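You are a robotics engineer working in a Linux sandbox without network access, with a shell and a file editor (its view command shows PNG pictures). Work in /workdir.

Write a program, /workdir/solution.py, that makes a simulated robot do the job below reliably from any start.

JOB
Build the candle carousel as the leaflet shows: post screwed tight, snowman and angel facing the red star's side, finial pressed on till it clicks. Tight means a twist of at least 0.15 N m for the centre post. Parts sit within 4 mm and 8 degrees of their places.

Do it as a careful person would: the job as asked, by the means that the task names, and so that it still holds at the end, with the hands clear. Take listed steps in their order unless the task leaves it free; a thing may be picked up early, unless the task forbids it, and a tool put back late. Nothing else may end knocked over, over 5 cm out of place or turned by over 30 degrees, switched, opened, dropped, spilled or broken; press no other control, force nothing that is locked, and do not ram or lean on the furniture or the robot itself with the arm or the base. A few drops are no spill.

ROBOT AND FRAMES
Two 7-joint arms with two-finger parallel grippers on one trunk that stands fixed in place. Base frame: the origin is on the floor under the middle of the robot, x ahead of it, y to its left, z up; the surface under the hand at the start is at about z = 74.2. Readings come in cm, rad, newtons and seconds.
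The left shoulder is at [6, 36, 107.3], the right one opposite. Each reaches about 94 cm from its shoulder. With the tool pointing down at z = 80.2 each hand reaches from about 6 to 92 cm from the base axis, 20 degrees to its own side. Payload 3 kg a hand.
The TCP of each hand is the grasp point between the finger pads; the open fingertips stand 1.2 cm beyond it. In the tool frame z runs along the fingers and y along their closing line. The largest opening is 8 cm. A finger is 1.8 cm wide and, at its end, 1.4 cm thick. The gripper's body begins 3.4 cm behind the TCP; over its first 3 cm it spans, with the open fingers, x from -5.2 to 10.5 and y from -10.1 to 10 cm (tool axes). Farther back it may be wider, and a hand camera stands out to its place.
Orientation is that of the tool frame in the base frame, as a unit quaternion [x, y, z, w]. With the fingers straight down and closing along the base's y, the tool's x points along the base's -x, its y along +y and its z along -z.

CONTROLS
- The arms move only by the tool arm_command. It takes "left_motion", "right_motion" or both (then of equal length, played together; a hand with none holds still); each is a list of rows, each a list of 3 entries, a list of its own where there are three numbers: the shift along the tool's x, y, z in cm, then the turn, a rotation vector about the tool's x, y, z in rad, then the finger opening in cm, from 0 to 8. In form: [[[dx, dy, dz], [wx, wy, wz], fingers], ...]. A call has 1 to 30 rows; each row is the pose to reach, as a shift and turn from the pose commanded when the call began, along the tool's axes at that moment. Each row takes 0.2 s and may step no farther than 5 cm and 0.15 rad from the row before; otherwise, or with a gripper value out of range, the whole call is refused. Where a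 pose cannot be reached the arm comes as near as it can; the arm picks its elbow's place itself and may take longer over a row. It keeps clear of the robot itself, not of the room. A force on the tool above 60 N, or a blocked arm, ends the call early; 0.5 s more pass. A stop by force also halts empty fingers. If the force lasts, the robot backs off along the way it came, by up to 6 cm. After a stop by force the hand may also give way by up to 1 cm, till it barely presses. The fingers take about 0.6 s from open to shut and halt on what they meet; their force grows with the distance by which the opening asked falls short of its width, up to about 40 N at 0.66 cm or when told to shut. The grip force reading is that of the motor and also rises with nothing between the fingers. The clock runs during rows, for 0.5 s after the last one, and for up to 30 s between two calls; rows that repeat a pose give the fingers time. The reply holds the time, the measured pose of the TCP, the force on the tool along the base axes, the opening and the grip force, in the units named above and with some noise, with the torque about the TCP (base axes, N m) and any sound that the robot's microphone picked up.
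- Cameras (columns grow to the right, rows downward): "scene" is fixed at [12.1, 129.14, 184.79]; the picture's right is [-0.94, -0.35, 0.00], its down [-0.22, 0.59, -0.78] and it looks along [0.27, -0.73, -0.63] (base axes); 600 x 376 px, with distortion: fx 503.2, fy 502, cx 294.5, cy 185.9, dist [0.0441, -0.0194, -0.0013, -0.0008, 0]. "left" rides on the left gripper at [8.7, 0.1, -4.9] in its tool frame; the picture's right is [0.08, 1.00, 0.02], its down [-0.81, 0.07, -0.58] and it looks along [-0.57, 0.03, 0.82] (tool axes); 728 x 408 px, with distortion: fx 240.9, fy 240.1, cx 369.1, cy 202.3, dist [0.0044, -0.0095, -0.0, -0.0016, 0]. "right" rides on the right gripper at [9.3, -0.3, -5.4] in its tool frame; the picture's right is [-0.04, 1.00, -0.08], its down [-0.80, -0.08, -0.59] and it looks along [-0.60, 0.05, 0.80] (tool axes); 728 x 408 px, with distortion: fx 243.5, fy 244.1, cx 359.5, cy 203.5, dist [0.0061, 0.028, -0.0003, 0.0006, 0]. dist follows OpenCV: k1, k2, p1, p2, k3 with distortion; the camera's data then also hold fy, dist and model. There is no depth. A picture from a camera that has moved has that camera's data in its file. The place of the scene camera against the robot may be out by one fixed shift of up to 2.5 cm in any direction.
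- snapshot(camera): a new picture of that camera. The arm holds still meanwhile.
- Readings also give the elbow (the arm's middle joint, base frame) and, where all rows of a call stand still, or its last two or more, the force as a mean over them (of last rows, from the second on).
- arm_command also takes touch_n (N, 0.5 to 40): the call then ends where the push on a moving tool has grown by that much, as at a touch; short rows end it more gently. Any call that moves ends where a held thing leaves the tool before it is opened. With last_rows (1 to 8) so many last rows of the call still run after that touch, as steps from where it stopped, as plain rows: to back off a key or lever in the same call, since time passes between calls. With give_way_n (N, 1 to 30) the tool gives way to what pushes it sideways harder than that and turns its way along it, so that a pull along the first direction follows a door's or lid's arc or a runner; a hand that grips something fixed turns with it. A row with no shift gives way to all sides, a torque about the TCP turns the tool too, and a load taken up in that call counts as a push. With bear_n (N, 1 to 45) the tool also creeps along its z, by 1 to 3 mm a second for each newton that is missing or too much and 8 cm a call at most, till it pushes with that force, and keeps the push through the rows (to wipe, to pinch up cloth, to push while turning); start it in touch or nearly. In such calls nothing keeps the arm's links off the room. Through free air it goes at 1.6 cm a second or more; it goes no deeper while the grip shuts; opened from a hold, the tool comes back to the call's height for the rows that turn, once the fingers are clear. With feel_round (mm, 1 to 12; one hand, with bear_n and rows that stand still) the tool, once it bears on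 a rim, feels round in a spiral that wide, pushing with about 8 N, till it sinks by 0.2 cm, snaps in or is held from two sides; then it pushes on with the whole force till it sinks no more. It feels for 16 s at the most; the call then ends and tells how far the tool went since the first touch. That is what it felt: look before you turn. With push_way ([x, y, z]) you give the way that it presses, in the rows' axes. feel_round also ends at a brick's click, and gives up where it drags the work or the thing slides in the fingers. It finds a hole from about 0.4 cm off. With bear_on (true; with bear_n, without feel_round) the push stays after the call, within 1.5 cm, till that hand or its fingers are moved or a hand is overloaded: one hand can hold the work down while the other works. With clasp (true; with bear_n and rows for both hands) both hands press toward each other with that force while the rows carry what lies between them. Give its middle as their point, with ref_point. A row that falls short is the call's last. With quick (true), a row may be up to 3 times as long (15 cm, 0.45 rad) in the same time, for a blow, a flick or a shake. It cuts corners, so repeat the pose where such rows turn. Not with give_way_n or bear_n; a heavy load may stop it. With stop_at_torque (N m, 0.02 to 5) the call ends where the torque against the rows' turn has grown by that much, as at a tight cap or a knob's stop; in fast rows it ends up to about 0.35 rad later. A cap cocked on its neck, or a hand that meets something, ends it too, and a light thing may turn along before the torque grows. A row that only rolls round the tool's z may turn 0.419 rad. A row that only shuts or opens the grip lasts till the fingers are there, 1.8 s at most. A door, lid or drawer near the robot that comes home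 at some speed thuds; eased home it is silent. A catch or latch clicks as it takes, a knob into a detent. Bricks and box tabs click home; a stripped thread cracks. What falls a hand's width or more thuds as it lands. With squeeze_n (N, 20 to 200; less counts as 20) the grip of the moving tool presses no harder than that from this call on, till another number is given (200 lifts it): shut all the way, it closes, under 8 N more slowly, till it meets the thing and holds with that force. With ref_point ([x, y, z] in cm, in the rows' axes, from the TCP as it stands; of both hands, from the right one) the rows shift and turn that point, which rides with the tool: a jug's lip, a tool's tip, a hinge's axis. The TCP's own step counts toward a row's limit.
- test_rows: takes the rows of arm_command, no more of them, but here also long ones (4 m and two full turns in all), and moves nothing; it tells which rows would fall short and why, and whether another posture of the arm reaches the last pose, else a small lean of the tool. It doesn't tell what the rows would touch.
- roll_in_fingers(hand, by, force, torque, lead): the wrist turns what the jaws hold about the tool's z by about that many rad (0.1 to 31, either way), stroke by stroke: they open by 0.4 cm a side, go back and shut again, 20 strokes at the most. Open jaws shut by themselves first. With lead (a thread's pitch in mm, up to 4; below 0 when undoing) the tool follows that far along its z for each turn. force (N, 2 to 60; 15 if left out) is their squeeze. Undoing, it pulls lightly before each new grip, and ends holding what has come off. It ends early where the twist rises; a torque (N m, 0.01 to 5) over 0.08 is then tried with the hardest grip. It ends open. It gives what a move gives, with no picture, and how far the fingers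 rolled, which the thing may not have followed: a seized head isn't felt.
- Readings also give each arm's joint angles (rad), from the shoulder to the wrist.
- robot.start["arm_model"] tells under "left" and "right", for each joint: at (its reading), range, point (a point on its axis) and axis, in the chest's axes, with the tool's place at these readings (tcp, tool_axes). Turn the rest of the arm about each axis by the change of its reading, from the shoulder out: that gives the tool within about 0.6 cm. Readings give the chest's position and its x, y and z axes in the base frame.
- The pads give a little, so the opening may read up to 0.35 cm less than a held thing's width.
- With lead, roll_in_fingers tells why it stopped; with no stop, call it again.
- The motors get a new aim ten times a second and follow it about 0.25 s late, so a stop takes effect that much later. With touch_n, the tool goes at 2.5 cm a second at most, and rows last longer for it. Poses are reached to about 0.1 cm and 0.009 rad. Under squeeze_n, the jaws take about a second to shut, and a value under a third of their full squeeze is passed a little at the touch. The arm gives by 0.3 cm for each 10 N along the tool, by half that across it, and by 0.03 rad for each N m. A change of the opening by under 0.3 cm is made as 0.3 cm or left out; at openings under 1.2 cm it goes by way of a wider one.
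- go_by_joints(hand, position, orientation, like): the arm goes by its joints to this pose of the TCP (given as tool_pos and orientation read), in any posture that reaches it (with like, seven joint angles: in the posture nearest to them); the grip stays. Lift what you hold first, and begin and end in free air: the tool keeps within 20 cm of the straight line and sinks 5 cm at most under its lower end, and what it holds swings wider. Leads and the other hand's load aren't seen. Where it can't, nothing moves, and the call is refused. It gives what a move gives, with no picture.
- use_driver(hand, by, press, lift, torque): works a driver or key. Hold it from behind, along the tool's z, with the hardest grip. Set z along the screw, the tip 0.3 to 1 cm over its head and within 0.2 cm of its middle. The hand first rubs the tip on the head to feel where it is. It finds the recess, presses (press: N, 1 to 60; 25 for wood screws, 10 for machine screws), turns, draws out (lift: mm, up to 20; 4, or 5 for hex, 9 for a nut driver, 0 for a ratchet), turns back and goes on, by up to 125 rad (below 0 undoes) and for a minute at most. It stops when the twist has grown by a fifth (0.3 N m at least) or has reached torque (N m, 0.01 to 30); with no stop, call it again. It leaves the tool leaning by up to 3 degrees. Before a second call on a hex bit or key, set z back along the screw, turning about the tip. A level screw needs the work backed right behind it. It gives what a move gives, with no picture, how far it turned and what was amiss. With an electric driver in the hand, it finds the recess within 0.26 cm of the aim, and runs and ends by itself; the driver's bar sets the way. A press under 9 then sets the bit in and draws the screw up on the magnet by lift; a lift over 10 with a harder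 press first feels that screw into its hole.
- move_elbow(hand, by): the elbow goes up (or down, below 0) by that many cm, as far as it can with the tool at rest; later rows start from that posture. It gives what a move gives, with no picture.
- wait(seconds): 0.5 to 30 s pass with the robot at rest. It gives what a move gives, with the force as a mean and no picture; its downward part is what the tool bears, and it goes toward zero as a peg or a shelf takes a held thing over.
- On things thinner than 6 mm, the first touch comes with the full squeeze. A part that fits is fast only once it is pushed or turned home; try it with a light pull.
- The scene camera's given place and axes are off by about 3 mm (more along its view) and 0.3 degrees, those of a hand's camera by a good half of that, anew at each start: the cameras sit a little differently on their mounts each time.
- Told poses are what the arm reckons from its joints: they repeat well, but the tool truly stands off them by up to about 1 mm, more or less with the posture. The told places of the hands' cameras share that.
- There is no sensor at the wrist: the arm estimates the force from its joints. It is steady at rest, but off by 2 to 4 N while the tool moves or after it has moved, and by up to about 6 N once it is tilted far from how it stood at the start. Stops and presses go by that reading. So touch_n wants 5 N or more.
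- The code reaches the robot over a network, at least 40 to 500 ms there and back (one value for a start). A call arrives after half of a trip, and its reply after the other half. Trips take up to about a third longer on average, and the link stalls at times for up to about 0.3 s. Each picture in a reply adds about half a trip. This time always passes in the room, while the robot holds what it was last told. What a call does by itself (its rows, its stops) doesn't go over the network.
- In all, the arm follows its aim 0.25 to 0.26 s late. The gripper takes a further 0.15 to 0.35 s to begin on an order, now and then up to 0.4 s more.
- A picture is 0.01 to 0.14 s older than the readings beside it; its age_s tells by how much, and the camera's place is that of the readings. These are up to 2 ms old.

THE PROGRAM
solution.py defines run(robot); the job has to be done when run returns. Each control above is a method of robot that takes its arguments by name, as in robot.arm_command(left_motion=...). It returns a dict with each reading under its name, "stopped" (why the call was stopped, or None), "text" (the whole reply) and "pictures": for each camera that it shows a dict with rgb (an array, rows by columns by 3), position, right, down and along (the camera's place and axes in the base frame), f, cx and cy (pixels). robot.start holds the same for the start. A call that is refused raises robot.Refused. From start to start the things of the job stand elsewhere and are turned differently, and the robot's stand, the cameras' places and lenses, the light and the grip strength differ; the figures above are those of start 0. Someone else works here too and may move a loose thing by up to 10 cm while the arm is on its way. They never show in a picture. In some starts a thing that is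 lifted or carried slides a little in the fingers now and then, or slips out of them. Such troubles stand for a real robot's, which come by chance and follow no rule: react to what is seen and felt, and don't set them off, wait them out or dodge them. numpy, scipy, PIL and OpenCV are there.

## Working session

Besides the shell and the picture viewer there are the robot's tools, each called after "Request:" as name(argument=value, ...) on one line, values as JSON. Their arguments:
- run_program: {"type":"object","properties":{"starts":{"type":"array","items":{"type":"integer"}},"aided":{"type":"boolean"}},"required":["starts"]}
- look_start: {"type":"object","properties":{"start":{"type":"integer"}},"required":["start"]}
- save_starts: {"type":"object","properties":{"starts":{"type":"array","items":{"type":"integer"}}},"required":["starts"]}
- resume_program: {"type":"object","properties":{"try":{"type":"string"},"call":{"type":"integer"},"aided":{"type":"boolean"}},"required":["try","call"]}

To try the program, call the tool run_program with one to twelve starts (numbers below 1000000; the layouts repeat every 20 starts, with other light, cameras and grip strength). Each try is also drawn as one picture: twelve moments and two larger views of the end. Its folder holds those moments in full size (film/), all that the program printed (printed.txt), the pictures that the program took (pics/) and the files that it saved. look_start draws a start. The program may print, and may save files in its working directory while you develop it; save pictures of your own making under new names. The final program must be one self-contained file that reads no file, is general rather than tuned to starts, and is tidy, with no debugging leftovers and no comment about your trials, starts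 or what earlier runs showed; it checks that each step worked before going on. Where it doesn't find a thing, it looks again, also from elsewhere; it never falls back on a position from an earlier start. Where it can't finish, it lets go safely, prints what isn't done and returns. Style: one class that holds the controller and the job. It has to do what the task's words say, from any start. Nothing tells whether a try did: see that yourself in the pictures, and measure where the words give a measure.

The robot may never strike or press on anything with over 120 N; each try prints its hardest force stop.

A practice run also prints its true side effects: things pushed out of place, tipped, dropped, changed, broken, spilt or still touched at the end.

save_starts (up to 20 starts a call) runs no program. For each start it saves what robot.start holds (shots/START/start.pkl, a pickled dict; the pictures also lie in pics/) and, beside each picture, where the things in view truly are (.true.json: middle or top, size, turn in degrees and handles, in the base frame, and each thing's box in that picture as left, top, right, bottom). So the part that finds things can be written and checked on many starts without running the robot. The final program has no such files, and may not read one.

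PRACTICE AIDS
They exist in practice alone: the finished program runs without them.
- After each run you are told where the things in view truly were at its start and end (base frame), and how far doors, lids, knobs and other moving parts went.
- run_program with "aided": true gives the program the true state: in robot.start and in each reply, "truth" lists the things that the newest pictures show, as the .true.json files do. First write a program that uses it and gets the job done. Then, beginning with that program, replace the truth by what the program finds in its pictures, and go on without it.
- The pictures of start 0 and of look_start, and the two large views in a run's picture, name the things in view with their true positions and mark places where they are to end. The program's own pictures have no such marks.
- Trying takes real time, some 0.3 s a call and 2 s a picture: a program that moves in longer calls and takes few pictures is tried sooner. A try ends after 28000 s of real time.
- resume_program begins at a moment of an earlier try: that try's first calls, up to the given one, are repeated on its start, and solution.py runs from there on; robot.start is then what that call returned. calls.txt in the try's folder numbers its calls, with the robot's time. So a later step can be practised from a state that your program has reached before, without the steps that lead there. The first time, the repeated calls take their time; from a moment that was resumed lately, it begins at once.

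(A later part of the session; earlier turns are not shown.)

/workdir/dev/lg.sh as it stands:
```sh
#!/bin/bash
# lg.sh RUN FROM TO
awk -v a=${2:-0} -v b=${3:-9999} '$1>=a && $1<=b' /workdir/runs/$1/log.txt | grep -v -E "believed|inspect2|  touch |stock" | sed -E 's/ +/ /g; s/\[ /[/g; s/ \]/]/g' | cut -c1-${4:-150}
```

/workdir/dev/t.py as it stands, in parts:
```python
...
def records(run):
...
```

```bash
cd /workdir; for s in runs/019_*; do tail -1 $s/log.txt; done; ls runs/019_start21 runs/019_start21/film | tr '\n' ' '; ls runs/019_start21/pics | tail -4;  dev/lg.sh 019_start21 470 999 170 | grep -v -E "track base|roll_in" | sed -n '/STAGE 9/,$p'
```

```text
 532  1393 STAGE 10 real 1190 cpu 113
 253   868 STAGE 2 real 839 cpu 226
 658  1613 STAGE 9 real 1460 cpu 196
 508  1239 STAGE 10 real 1113 cpu 116
 524  1445 STAGE 10 real 1218 cpu 111
 614  1712 STAGE 10 real 1461 cpu 132
 696  1898 STAGE 10 real 1519 cpu 146
 663  1753 STAGE 10 real 1397 cpu 141
 544  1322 STAGE 10 real 1120 cpu 128
 577  1557 STAGE 10 real 1333 cpu 133
runs/019_start21: calls.txt film film.png log.txt pics printed.txt solution.py stage_206.pkl stage_246.pkl stage_282.pkl stage_319.pkl stage_359.pkl stage_394.pkl stage_430.pkl stage_463.pkl stage_506.pkl stage_62.pkl stage_658.pkl views.pkl  runs/019_start21/film: 00_0s.png 01_37s.png 02_87s.png 03_147s.png 04_276s.png 05_389s.png 06_554s.png 07_767s.png 08_1007s.png 09_1241s.png 10_1453s.png 11_1613s.png 710_left.json
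710_left.png
713_left.json
713_left.png
 506 1228 STAGE 9 real 1062 cpu 105
 515 1248 inspect3 finial [54.55 47.39 74.82] t84 m0.56 p0.89 | err [0.05 -0.01 0.22] t85
 515 1248 mount finial [6.48 44.44 -19.07] False 0.0
 515 1248 grasp finial left way 5 lean 50 score 3.34
 518 1254 pregrasp d0.12e0.43 finial [54.62 47.49 74.82] t84 m0.43 p0.90 | err [0.12 0.09 0.22] t85
 521 1260 width 1.89 1.98 off [0. 0. -0.]
 526 1274 inhand here m0.35 finial [47.43 1.43 98.65] t0 m0.37 p0.83 | err [0.13 0.23 0.05] t1
 529 1280 lowered [0.02 0.04 1.] [-0.1, 1.1, -2.5] True
 530 1298 . arm_command the left tool went since the first touch: [0.07, -0.12, 0.04]
 530 1298 felt [0.13 -0.05 0.14] None
 530 1298 felt finial [47.55 1.42 95.51] t0 | err [0.05 0.22 0.11] t1
 532 1301 . arm_command heard: snap stopped in row 6 (left hand): the force on the tool passed its limit at 75 N (the readings are from after the stop); the commanded pos
 532 1301 TROUBLE the finial slipped out of the fingers
 550 1332 inspect3 finial [47.63 0.88 75.96] t84 m0.41 p0.48 | err [0.23 -0.42 -19.24] t0
 552 1336 inspect4 finial [47.73 0.89 75.85] t84 m0.41 p0.44 | err [0.33 -0.41 -19.35] t0
 552 1336 mount finial [0.14 1.18 -18.05] False 0.0
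 552 1336 TROUBLE there is no way to take the finial
 568 1387 inspect3 finial [47.32 1.53 76.12] t84 m0.36 p0.49 | err [-0.08 0.23 -19.08] t0
 572 1397 inspect4 finial [47.53 1.28 76.01] t84 m0.42 p0.37 | err [0.13 -0.02 -19.19] t0
 577 1411 inspect5 finial [47.5 1.35 76.1] t84 m0.41 p0.43 | err [0.1 0.05 -19.1] t0
 577 1411 mount finial [1.16 -1.19 -17.79] False 0.0
 577 1411 TROUBLE there is no way to take the finial
 592 1453 inspect3 finial [47.76 0.94 75.74] t125 m0.41 p0.38 | err [0.36 -0.36 -19.46] t0
 597 1467 inspect4 finial [47.01 1.62 76.66] t84 m0.36 p0.40 | err [-0.39 0.32 -18.54] t0
 602 1477 inspect5 finial [46.91 1.72 76.69] t72 m0.45 p0.40 | err [-0.49 0.42 -18.51] t0
 606 1487 inspect6 finial [47.72 1.8 75.62] t125 m0.40 p0.32 | err [0.32 0.5 -19.58] t0
 606 1487 mount finial [-0.14 -0.79 -17.18] False 0.0
 606 1487 TROUBLE there is no way to take the finial
 623 1541 inspect3 finial [54.85 5.46 75.45] t125 m0.33 p0.40 | err [7.45 4.16 -19.75] t0
 625 1544 inspect4 finial [53.97 5.83 77.51] t14 m0.45 p0.37 | err [6.57 4.53 -17.69] t0
 627 1547 inspect5 finial [53.85 5.79 77.34] t18 m0.50 p0.46 | err [6.45 4.49 -17.86] t0
 627 1547 mount finial [6.91 4.38 -17.94] False 0.0
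 627 1547 grasp finial left way 5 lean 60 score -0.24
 631 1561 pregrasp d0.33e0.38 finial [53.68 5.51 77.34] t18 m0.37 p0.38 | err [6.28 4.21 -17.86] t0
 634 1566 width 2.15 1.98 off [0.03 -0.02 0.]
 636 1573 . arm_command heard: thud stopped in row 10 (left hand): the held thing left the tool; the commanded pose is now the measured one
 636 1573 DETOUR the finial slipped out of the fingers
 636 1573 TROUBLE the finial slipped out of the fingers
 653 1600 inspect3 finial [54.85 6.17 77.31] t0 m0.41 p0.50 | err [6.55 4.47 -17.89] t0
 653 1600 mount finial [6.53 4.52 -18.05] False 0.0
 653 1600 grasp finial left way 1 lean 42 score 2.22
 656 1609 pregrasp d0.41e0.18 finial [54.46 6.05 77.31] t0 m0.18 p0.47 | err [6.16 4.35 -17.89] t0
 656 1609 TROUBLE the finial has moved
 658 1613 STAGE 9 real 1460 cpu 196
```

```bash
cd /workdir && cat > dev/track.py <<'E'
exec(open('/workdir/dev/t.py').read())
R=records(sys.argv[1]); last={}
for n,r in R.items():
    for t in r['truth']:
        k=t['name'].split()[-1]
        if k in sys.argv[2:]:
            c=np.r_[t['centre'],t['tilt']/10]
            if k not in last or np.abs(c-last[k][0]).max()>.45: print(n,'(prev %s)'%last.get(k,(0,0))[1],k,t['centre'],'tilt',t['tilt'],'yaw',t['yaw']); last[k]=[c,n]
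            last[k][1]=n
E
python dev/track.py 019_start21 snowman base;  dev/lg.sh 019_start21 0 999 120 | grep -E "review|twist|turned"; for s in 15 22 23 24 25 26 28 37; do echo == $s; dev/lg.sh 019_start$s 0 999 130 | sed -n '/STAGE 9/,$p' | grep -v -E "track base|pregrasp|felt finial|STAGE|inspect[45]"; done
```

```text
8 (prev 0) base [68.9, 20.3, 75.5] tilt 0 yaw -84.0
8 (prev 0) snowman [69.7, 1.7, 77.6] tilt 0 yaw 93.0
60 (prev 44) base [48.0, 1.5, 75.5] tilt 0 yaw -58.0
302 (prev 294) snowman [47.2, 6.2, 82.5] tilt 0 yaw -97.0
312 (prev 302) snowman [47.1, 6.2, 79.1] tilt 0 yaw -97.0
422 (prev 413) base [47.3, 1.5, 75.5] tilt 0 yaw -101.0
641 (prev 631) base [48.3, 1.7, 75.5] tilt 0 yaw -99.0
641 (prev 631) snowman [73.4, 19.1, 75.0] tilt 98 yaw -56.0
 128 319 turned [-0.6, 4.4, 8.2] [-0.26, 0.16, -0.03] [0.0, -83.0]
 129 322 turned [1.4, 1.6, 6.7] [-0.08, -0.03, -0.17] [-2.0, -83.0]
 130 324 turned [3.0, 0.5, 6.1] [-0.33, -0.01, -0.09] [-2.0, -83.0]
 131 325 twist 0.22 [0.4, 0.8, 0.9] [-0.34, -0.07, -0.31]
 150 366 turned [-1.2, 3.9, 13.0] [-0.2, -0.09, -0.05] [-2.0, -83.0]
 151 369 turned [0.9, 3.2, 13.0] [-0.26, 0.21, -0.04] [-2.0, -83.0]
 152 371 turned [1.9, 2.5, 11.0] [-0.29, 0.04, 0.06] [-2.0, -83.0]
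 153 372 twist 0.22 [0.5, 1.0, 0.4] [-0.31, -0.04, -0.16]
 195 500 turned [2.4, 2.0, 7.2] [-0.24, 0.22, 0.01] [-15.0, -96.0]
 196 502 turned [2.0, 1.5, 8.0] [-0.2, 0.07, -0.02] [-16.0, -97.0]
 197 504 turned [0.8, -0.3, 7.4] [-0.28, 0.04, -0.24] [-17.0, -98.0]
 198 506 twist 0.30000000000000004 [0.3, -0.6, 0.8] [-0.33, 0.02, -0.54]
 475 1161 review post [47.34 1.45 85.85] t0 m0.62 p0.65 | err [0.04 -0.05 0.35] t0
 475 1161 review tree [52.35 0.49 79.43] t0 m0.61 p0.73 | err [0.05 -0.01 0.13] t0
 475 1161 review angel [45.42 -2.84 78.98] t0 y-100.8 m0.62 p0.43 | err [0.02 -0.04 0.08] t0 dy-1.8
 475 1161 review snowman [47.09 6.1 79.23] t0 y-100.8 m0.63 p0.39 | err [0.09 -0. 0.13] t0 dy0.2
 475 1161 review candle [51.83 -5.1 79.4] t0 m0.66 p0.65 | err [0.03 -0. 0.1] t0
 475 1161 review candle [53.86 5.89 79.42] t0 m0.61 p0.50 | err [0.06 -0.01 0.12] t0
 475 1161 review candle [42.95 7.99 79.41] t0 m0.66 p0.64 | err [0.05 -0.01 0.11] t1
 475 1161 review candle [40.87 -3. 79.43] t0 m0.63 p0.51 | err [0.07 -0. 0.13] t1
== 15
 501 1318 inspect3 finial [55.04 37.72 75.81] t84 m0.57 p0.80 | err [0.04 0.12 0.01] t85
 501 1318 mount finial [9.3 28.97 -19.55] False 0.0
 501 1318 grasp finial left way 5 lean 50 score 3.61
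 509 1335 width 2.01 2.12 off [0.02 -0.06 0.01]
 514 1352 inhand here m0.32 finial [45.23 7.09 100.28] t0 m0.28 p0.75 | err [0.13 0.09 -0.12] t1
 517 1359 lowered [-0.03 -0.01 0.11] [1.1, 0.7, 3.8] True
 519 1363 . arm_command heard: snap
 530 1387 inspect3 finial [45.25 6.97 97.14] t0 m0.50 p0.80 | err [0.15 -0.03 0.24] t0
 530 1387 mount finial [0.03 -0.12 0.2] True 0.0
== 22
 477 1165 inspect3 finial [46.25 30.25 74.32] t84 m0.56 p0.87 | err [0.05 -0.05 0.02] t85
 477 1165 mount finial [0.05 31.77 -18.65] False 0.0
 477 1165 grasp finial left way 5 lean 60 score 2.19
 486 1188 width 1.81 1.94 off [-0.02 0.05 0.02]
 491 1204 inhand here m0.27 finial [45.15 -0.36 97.58] t0 m0.34 p0.68 | err [0.05 0.04 -0.02] t1
 494 1210 lowered [-0.02 0. 0.18] [3.6, 4.5, 4.9] True
 496 1214 . arm_command heard: snap
 505 1232 inspect3 finial [45.05 -0.35 94.55] t0 m0.53 p0.81 | err [0.05 0.05 0.15] t0
 505 1232 mount finial [0.01 -0.02 0.14] True 0.0
== 23
 490 1356 inspect3 finial [53.04 40.66 74.29] t84 m0.51 p0.87 | err [-0.06 0.06 0.09] t85
 490 1356 mount finial [11.17 40.72 -18.69] False 0.0
 490 1356 grasp finial left way 5 lean 42 score 3.28
 498 1374 width 1.78 1.91 off [0.07 -0.04 0.03]
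 505 1394 inhand here m0.29 finial [42.77 1.15 97.7] t0 m0.30 p0.82 | err [-0.03 0.05 0.] t2
 508 1401 lowered [-0.01 -0.02 0.86] [1.4, -1.7, -0.3] True
 509 1407 . arm_command the left tool went since the first touch: [0.25, 0.18, -0.93] stopped in row 6 (left hand): it sank and be
 509 1407 felt [0.29 0.12 -0.07] stopped in row 6 (left hand): it sank and bears again, or is held from two sides; the commanded p
 512 1414 . arm_command heard: snap
 522 1438 inspect3 finial [43.08 1.13 94.34] t0 m0.48 p0.81 | err [0.08 0.03 0.14] t0
 522 1438 mount finial [0.26 -0.06 -0.06] True 0.0
== 24
 549 1562 inspect3 finial [64.01 49.75 74.19] t84 m0.55 p0.82 | err [0.11 -0.05 0.09] t85
 549 1562 mount finial [17.14 47.21 -19.44] False 0.0
 549 1562 grasp finial left way 5 lean 42 score 3.81
 556 1576 width 1.87 2.01 off [0.04 0.03 -0.02]
 562 1592 inhand here m0.32 finial [45.39 1.73 98.44] t0 m0.32 p0.74 | err [-0.01 -0.07 0.04] t2
 564 1593 inhand here m0.34 finial [45.4 1.77 98.49] t0 m0.33 p0.78 | err [0. -0.03 0.09] t2
 566 1595 inhand here m0.34 finial [45.4 1.77 98.48] t0 m0.34 p0.78 | err [0. -0.03 0.08] t2
 566 1595 TROUBLE the base is not where it was
 589 1654 inspect3 finial [52.39 23.84 74.97] t0 m0.60 p0.87 | err [-0.01 -0.06 0.27] t0
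 589 1654 mount finial [6.99 22.14 -20.16] False 0.0
 589 1654 grasp finial left way 0 lean 0 score 4.4
 595 1668 width 1.87 2.01 off [0.01 -0.02 -0.01]
 599 1680 inhand here m0.35 finial [45.4 1.72 98.36] t0 m0.35 p0.85 | err [-0.1 -0.08 0.16] t1
 602 1687 lowered [0.06 -0.01 0.25] [-1.8, 0.1, 1.5] True
 603 1689 . arm_command heard: snap
 612 1706 inspect3 finial [45.47 1.7 95.22] t0 m0.54 p0.79 | err [-0.03 -0.1 0.22] t0
 612 1706 mount finial [0.06 0.15 0.1] True 0.0
== 25
 669 1831 inspect3 finial [58.66 28.81 75.32] t84 m0.54 p0.76 | err [-0.14 -0.09 0.02] t82
 669 1831 mount finial [15.84 26.4 -19.22] False 0.0
 669 1831 grasp finial left way 5 lean 50 score 3.15
 675 1846 width 1.98 2.09 off [0.02 0. 0.]
 680 1862 inhand here m0.33 finial [43.02 4.06 99.35] t0 m0.40 p0.70 | err [0.02 -0.04 -0.15] t2
 683 1867 lowered [-0.01 -0.05 1.33] [0.0, -0.8, 2.7] True
 684 1872 . arm_command the left tool went since the first touch: [0.15, -0.01, -1.03] stopped in row 6 (left hand): it sank and b
 684 1872 felt [0.15 -0.08 0.28] stopped in row 6 (left hand): it sank and bears again, or is held from two sides; the commanded p
 685 1874 . arm_command heard: snap
 694 1893 inspect3 finial [43.07 4.11 96.3] t0 m0.58 p0.66 | err [-0.03 0.01 0.1] t0
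 694 1893 mount finial [0.1 -0.01 0.21] True 0.0
== 26
 530 1425 inspect3 finial [52.86 48.06 75.59] t84 m0.51 p0.84 | err [0.06 -0.04 -0.01] t85
 530 1425 mount finial [15.47 44.71 -18.86] False 0.0
 530 1425 grasp finial left way 5 lean 50 score 2.92
 537 1442 TROUBLE the fingers were stopped short of the finial
 556 1488 inspect3 finial [52.87 48.03 75.66] t84 m0.51 p0.87 | err [0.07 -0.07 0.06] t85
 556 1488 mount finial [15.48 44.72 -18.8] False 0.0
 556 1488 grasp finial left way 5 lean 50 score 3.1
 563 1506 TROUBLE the fingers were stopped short of the finial
 582 1552 inspect3 finial [52.87 48.03 75.68] t84 m0.51 p0.85 | err [0.07 -0.07 0.08] t85
 582 1552 mount finial [15.47 44.69 -18.77] False 0.0
 582 1552 grasp finial left way 5 lean 50 score 3.17
 589 1570 TROUBLE the fingers were stopped short of the finial
 608 1616 inspect3 finial [52.88 48.06 75.67] t84 m0.53 p0.88 | err [0.08 -0.04 0.07] t85
 608 1616 mount finial [15.49 44.73 -18.78] False 0.0
 608 1616 grasp finial left way 5 lean 50 score 3.16
 615 1634 TROUBLE the fingers were stopped short of the finial
 634 1680 inspect3 finial [52.87 48.03 75.7] t84 m0.52 p0.84 | err [0.07 -0.07 0.1] t85
 634 1680 mount finial [15.48 44.7 -18.75] False 0.0
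 634 1680 grasp finial left way 5 lean 50 score 3.24
 641 1696 width 1.82 1.94 off [-0.02 -0.22 0.45]
 647 1716 inhand here m0.29 finial [38.16 4.8 99.02] t0 m0.36 p0.66 | err [-0.04 0. -0.08] t2
 650 1722 lowered [0.03 -0.08 1.22] [2.2, -2.0, -1.3] True
 651 1727 . arm_command the left tool went since the first touch: [-0.1, 0.22, -0.95] stopped in row 6 (left hand): it sank and be
 651 1727 felt [-0.05 0.13 0.29] stopped in row 6 (left hand): it sank and bears again, or is held from two sides; the commanded p
 652 1729 . arm_command heard: snap
 661 1747 inspect3 finial [38.12 4.8 96.08] t0 m0.53 p0.80 | err [0.02 -0. 0.18] t0
 661 1747 mount finial [0.19 0.01 0.19] True 0.0
== 28
 513 1241 inspect3 finial [54.01 54.82 75.2] t84 m0.52 p0.88 | err [0.01 0.02 0.1] t85
 513 1241 mount finial [14.38 67.7 -19.87] False 0.0
 513 1241 grasp finial left way 4 lean -60 score -1.76
 519 1262 width 1.92 2.05 off [0.02 -0.04 0.25]
 525 1280 inhand here m0.18 finial [41.01 -11.92 98.6] t0 m0.21 p0.68 | err [0.01 -0.02 -1.3] t2
 528 1287 lowered [0.06 -0.08 0.16] [-1.7, 1.1, 1.2] True
 529 1289 . arm_command heard: snap
 539 1307 inspect3 finial [41.02 -11.96 96.8] t0 m0.51 p0.69 | err [-0.08 -0.06 0.3] t0
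 541 1316 mount finial [0.06 -0.06 0.2] True 0.0
== 37
 521 1401 inspect3 finial [48.3 29.64 75.5] t125 m0.54 p0.84 | err [-0.1 0.04 0.] t125
 521 1401 mount finial [9.17 22.02 -17.9] False 0.0
 521 1401 grasp finial left way 5 lean 105 score -0.07
 529 1427 width 1.87 1.96 off [0.01 0.06 0.03]
 536 1452 lowered [0.06 -0.02 -0.08] [0.2, 0.2, 2.2] True
 549 1485 inspect3 finial [46.68 28.08 75.41] t84 m0.51 p0.85 | err [0.08 0.08 0.01] t85
 549 1485 mount finial [7.33 19.15 -19.09] False 0.0
 549 1485 grasp finial left way 5 lean 50 score 2.52
 556 1501 width 1.87 1.96 off [0.02 0.01 -0.02]
 562 1526 inhand here m0.23 finial [40.46 7.74 99.18] t0 m0.29 p0.82 | err [-0.04 -0.06 -0.02] t2
 565 1533 lowered [0.07 0.04 0.13] [1.2, 2.7, 4.2] True
 566 1535 . arm_command heard: snap
 575 1552 inspect3 finial [40.63 7.77 96.03] t0 m0.48 p0.85 | err [0.03 -0.03 0.13] t0
 575 1552 mount finial [0.18 0.01 0.08] True 0.0
```

```bash
cd /workdir && dev/lg.sh 019_start24 0 999 125 | sed -n '/STAGE 4/,/STAGE 6/p' | grep -v -E "track base|pregrasp|felt candle|STAGE|inspect[45]"; echo == 25; dev/lg.sh 019_start25 0 999 125 | sed -n '/STAGE 8/,/STAGE 9/p' | grep -v -E "track base|felt fan|STAGE|review"; echo == 26;  dev/lg.sh 019_start26 0 999 150 | sed -n '/STAGE 3/,/STAGE 4/p' | grep -v -E "track base|STAGE"; grep -h -E "no way \[|DETOUR" runs/019*/log.txt | sed -E 's/ +/ /g' | cut -c1-200
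```

```text
 310 853 inspect3 candle [64.08 -10.34 77.32] t0 m0.78 p0.76 | err [-0.02 -0.04 -0.08] t0
 310 853 mount candle [17. -3.9 -1.47] False 0.0
 310 853 grasp candle right way 0 lean 0 score 4.4
 318 874 width 1.36 1.37 off [-0.02 -0.03 -0.04]
 323 885 inhand here m0.50 candle [47.09 -6.47 82.45] t0 m0.50 p0.72 | err [-0.01 -0.07 0.05] t0
 326 891 lowered [0.03 -0.07 1.19] [0.7, -0.5, 0.7] True
 327 908 . arm_command the right tool went since the first touch: [0.0, 0.44, -0.57]
 327 908 felt [0.05 0.36 0.42] None
 341 969 inspect3 candle [47.03 -5.99 79.25] t0 m0.64 p0.70 | err [0.03 -0.09 -0.05] t1
 341 969 mount candle [0.04 -0.05 0.46] True 0.0
 341 969 grasp candle right way 0 lean 0 score 4.4
 350 1023 width 1.36 1.37 off [-0.01 -0.01 0.04]
 352 1026 lowered [-0. -0. 0.45] [0.1, 0.2, 0.8] True
 367 1063 inspect3 candle [46.98 -6.03 79.2] t0 m0.69 p0.75 | err [-0.02 -0.03 -0.] t0
 367 1063 mount candle [0.04 -0.12 0.4] True 0.0
 373 1075 inspect3 candle [69.27 -6.86 77.34] t0 m0.77 p0.79 | err [-0.03 -0.06 -0.06] t0
 373 1075 mount candle [15.8 -10.09 -1.45] False 0.0
 373 1075 grasp candle right way 0 lean 25 score 4.27
 381 1090 width 1.36 1.37 off [-0.02 -0.03 -0.03]
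 386 1103 inhand here m0.57 candle [53.44 3.23 82.47] t0 m0.58 p0.83 | err [0.04 -0.07 -0.03] t0
 389 1109 lowered [0.04 0.03 0.91] [2.7, -0.8, 0.2] True
 390 1126 . arm_command the right tool went since the first touch: [0.04, -0.04, -0.54]
 390 1126 felt [0.15 0.02 0.32] None
 403 1154 inspect3 candle [53.59 3.1 79.15] t0 m0.64 p0.65 | err [-0.01 -0.1 -0.05] t0
 403 1154 mount candle [0.11 -0.02 0.36] True 0.0
== 25
 493 1361 inspect3 fan [74. 25.37 75.65] t0 m0.55 p0.86 | err [0. -0.03 -0.05] t0
 493 1361 mount fan [30.94 21.26 -17.25] False 0.0
 493 1361 grasp fan left way 0 lean 0 score 4.4
 496 1370 pregrasp d0.05e0.48 fan [74.04 25.4 75.65] t0 m0.48 p0.81 | err [0.04 0. -0.05] t0
 499 1378 width 2.02 2.13 off [-0.05 0.07 0.04]
 505 1398 inhand here m0.32 fan [43.04 4.14 99.17] t0 m0.33 p0.91 | err [-0.06 0.14 -0.03] t0
 509 1405 inhand here m0.35 fan [43.02 4.19 99.17] t0 m0.37 p0.87 | err [-0.08 -0.01 -0.13] t0
 513 1412 inhand here m0.31 fan [42.93 4.1 99.16] t0 m0.31 p0.91 | err [-0.07 0.1 -0.14] t0
 513 1412 TROUBLE the base is not where it was
 551 1504 inspect3 fan [42.41 29.8 74.71] t0 m0.56 p0.81 | err [0.01 -0. -0.09] t0
 551 1504 mount fan [-0.61 25.66 -18.18] False 0.0
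 551 1504 grasp fan left way 0 lean 15 score 4.32
 554 1509 pregrasp d0.02e0.50 fan [42.42 29.78 74.71] t0 m0.50 p0.89 | err [0.02 -0.02 -0.09] t0
 557 1516 width 2.86 2.13 off [0.01 0. 0.02]
 559 1521 TROUBLE the fingers didn't close on the fan as planned
 574 1564 inspect3 fan [42.86 29.03 74.7] t0 m0.54 p0.87 | err [-0.04 0.03 -0.1] t0
 574 1564 mount fan [-0.19 24.92 -18.2] False 0.0
 574 1564 grasp fan left way 0 lean 15 score 4.32
 577 1574 pregrasp d0.02e0.47 fan [42.84 29.04 74.7] t0 m0.47 p0.89 | err [-0.06 0.04 -0.1] t0
 580 1581 width 2.86 2.13 off [-0.03 0.05 0.02]
 582 1586 TROUBLE the fingers didn't close on the fan as planned
 597 1629 inspect3 fan [43.34 28.32 74.7] t0 m0.52 p0.87 | err [0.04 0.02 -0.1] t0
 597 1629 neighbour finial [59.54 27.98 74.71] t70 m0.45 p0.79 | err [0.74 -0.92 -0.59] t82
 597 1629 mount fan [0.33 24.18 -18.2] False 0.0
 597 1629 grasp fan left way 0 lean 15 score 4.32
 600 1640 pregrasp d0.01e0.48 fan [43.33 28.33 74.7] t0 m0.48 p0.88 | err [0.03 0.03 -0.1] t0
 603 1647 width 2.86 2.13 off [-0.02 0.04 0.05]
 605 1652 TROUBLE the fingers didn't close on the fan as planned
 620 1693 inspect3 fan [43.82 27.52 74.71] t0 m0.55 p0.87 | err [-0.08 0.02 -0.09] t0
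 620 1693 mount fan [0.78 23.41 -18.18] False 0.0
 620 1693 grasp fan left way 0 lean 15 score 4.32
 623 1703 pregrasp d0.63e0.04 fan [44.12 26.96 74.71] t0 m0.00 p0.00 | err [-2.58 -7.34 -0.09] t0
 623 1703 TROUBLE the fan has moved
 638 1743 inspect3 fan [46.64 34.3 74.69] t0 m0.56 p0.85 | err [-0.06 -0. -0.11] t0
 638 1743 neighbour finial [58.65 28.84 75.25] t84 m0.49 p0.76 | err [-0.15 -0.06 -0.05] t82
 638 1743 mount fan [3.61 30.16 -18.2] False 0.0
 638 1743 grasp fan left way 0 lean 0 score 4.38
 641 1754 pregrasp d0.02e0.50 fan [46.63 34.31 74.69] t0 m0.50 p0.86 | err [-0.07 0.01 -0.11] t0
 644 1761 width 2.02 2.13 off [0.04 0. 0.1]
 650 1781 inhand here m0.35 fan [43.06 4.14 99.26] t0 m0.37 p0.91 | err [-0.04 0.04 -0.04] t0
 653 1791 lowered [0.06 -0. -0.] [-1.1, -1.0, 0.2] True
 661 1807 inspect3 fan [43.03 4.16 92.91] t0 m0.56 p0.85 | err [0.03 -0.04 -0.09] t0
 661 1807 mount fan [0.05 0.04 0.02] True 0.0
== 26
 229 634 inspect3 snowman [75.49 -3.97 78.68] t0 y27.0 m0.64 p0.39 c1.24 | err [-0.01 -0.07 0.08] t0 dy0.0
 229 634 mount snowman [39.8 -12.69 -1.37] False 93.3
 229 634 grasp snowman left way 11 lean -25 score 2.68
 232 643 pregrasp d0.12e0.61 snowman [75.61 -3.99 78.68] t0 y27.0 m0.00 p-0.14 c1.24 | err [0.11 -0.09 0.08] t0 dy0.0
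 235 650 width 2.0 1.37 off [0.07 0.01 -0.02]
 237 654 TROUBLE the fingers didn't close on the snowman as planned
 256 709 inspect3 snowman [75.5 -3.95 78.68] t0 y30.0 m0.61 p0.40 c1.28 | err [0. -0.05 0.08] t0 dy-1.0
 256 709 mount snowman [39.83 -12.68 -1.37] False 96.5
 256 709 grasp snowman left way 11 lean -25 score 2.68
 259 716 pregrasp d0.06e0.62 snowman [75.56 -3.96 78.68] t0 y30.0 m0.00 p-0.15 c1.28 | err [0.06 -0.06 0.08] t0 dy-1.0
 262 723 width 2.0 1.37 off [0.01 0.04 -0.05]
 264 727 TROUBLE the fingers didn't close on the snowman as planned
 283 783 inspect3 snowman [75.56 -3.94 78.71] t0 y33.0 m0.65 p0.47 c0.73 | err [0.06 -0.04 0.11] t0 dy-1.0
 283 783 mount snowman [39.87 -12.67 -1.34] False 99.5
 283 783 grasp snowman left way 11 lean -25 score 2.68
 286 791 pregrasp d0.04e0.62 snowman [75.58 -3.98 78.71] t0 y33.0 m0.00 p-0.14 c0.73 | err [0.08 -0.08 0.11] t0 dy-1.0
 289 798 width 1.31 1.37 off [-0.01 -0.08 0.13]
 295 825 inhand here m0.35 snowman [35.71 8.74 83.46] t0 y-66.5 m0.43 p0.26 | err [0.01 -0.06 0.06] t1 dy-7.5
 298 832 lowered [-0. -0.12 0.01] [0.6, -1.9, -0.9] True
 315 876 inspect3 snowman [35.58 8.66 80.01] t0 y-63.0 m0.61 p0.33 c0.53 | err [0.08 -0.04 -0.09] t0 dy-3.0
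 315 876 mount snowman [-0.1 -0.1 -0.03] True 3.6
 386 998 no way [np.float64(-3.3), np.float64(-3.1), np.float64(-2.9), np.float64(-2.1), np.float64(-2.0), np.float64(-1.6), np.float64(-0.6)] [ 75.03 -12.14 82.29] [38.69 12.15 84.47] [ 0.63 1.3 0.01
 386 998 DETOUR there is no free way for the arm
 636 1573 DETOUR the finial slipped out of the fingers
 205 552 DETOUR go_by_joints was refused: it found no way there; nothing moved
 137 419 DETOUR go_by_joints was refused: it found no way there; nothing moved
 170 496 no way [] [59.65 -2.59 84.12] [63.31 -2.29 85.42] [ 0.46 0.8 0.25 1.46 -0.31 1.2 -3.37] [ 0.49 1.29 0.05 0.6 0.21 1.88 -2.7 ]
 170 496 DETOUR there is no free way for the arm
 172 502 no way [] [ 51.99 29.98 108.8 ] [63.31 -2.29 85.42] [ 0.14 -0.27 -0.01 2.32 -0.01 1.09 -0.67] [ 0.49 1.29 0.05 0.6 0.21 1.88 -2.7 ]
 212 538 no way [np.float64(-2.6)] [ 43.25 -19.6 86.02] [36.32 -5.25 87.66] [ 0.96 1.29 0.07 0.5 -0.07 1.98 -3.16] [ 0.93 0.19 0.03 2.54 0.19 0.11 -0.27]
 212 538 DETOUR there is no free way for the arm
```

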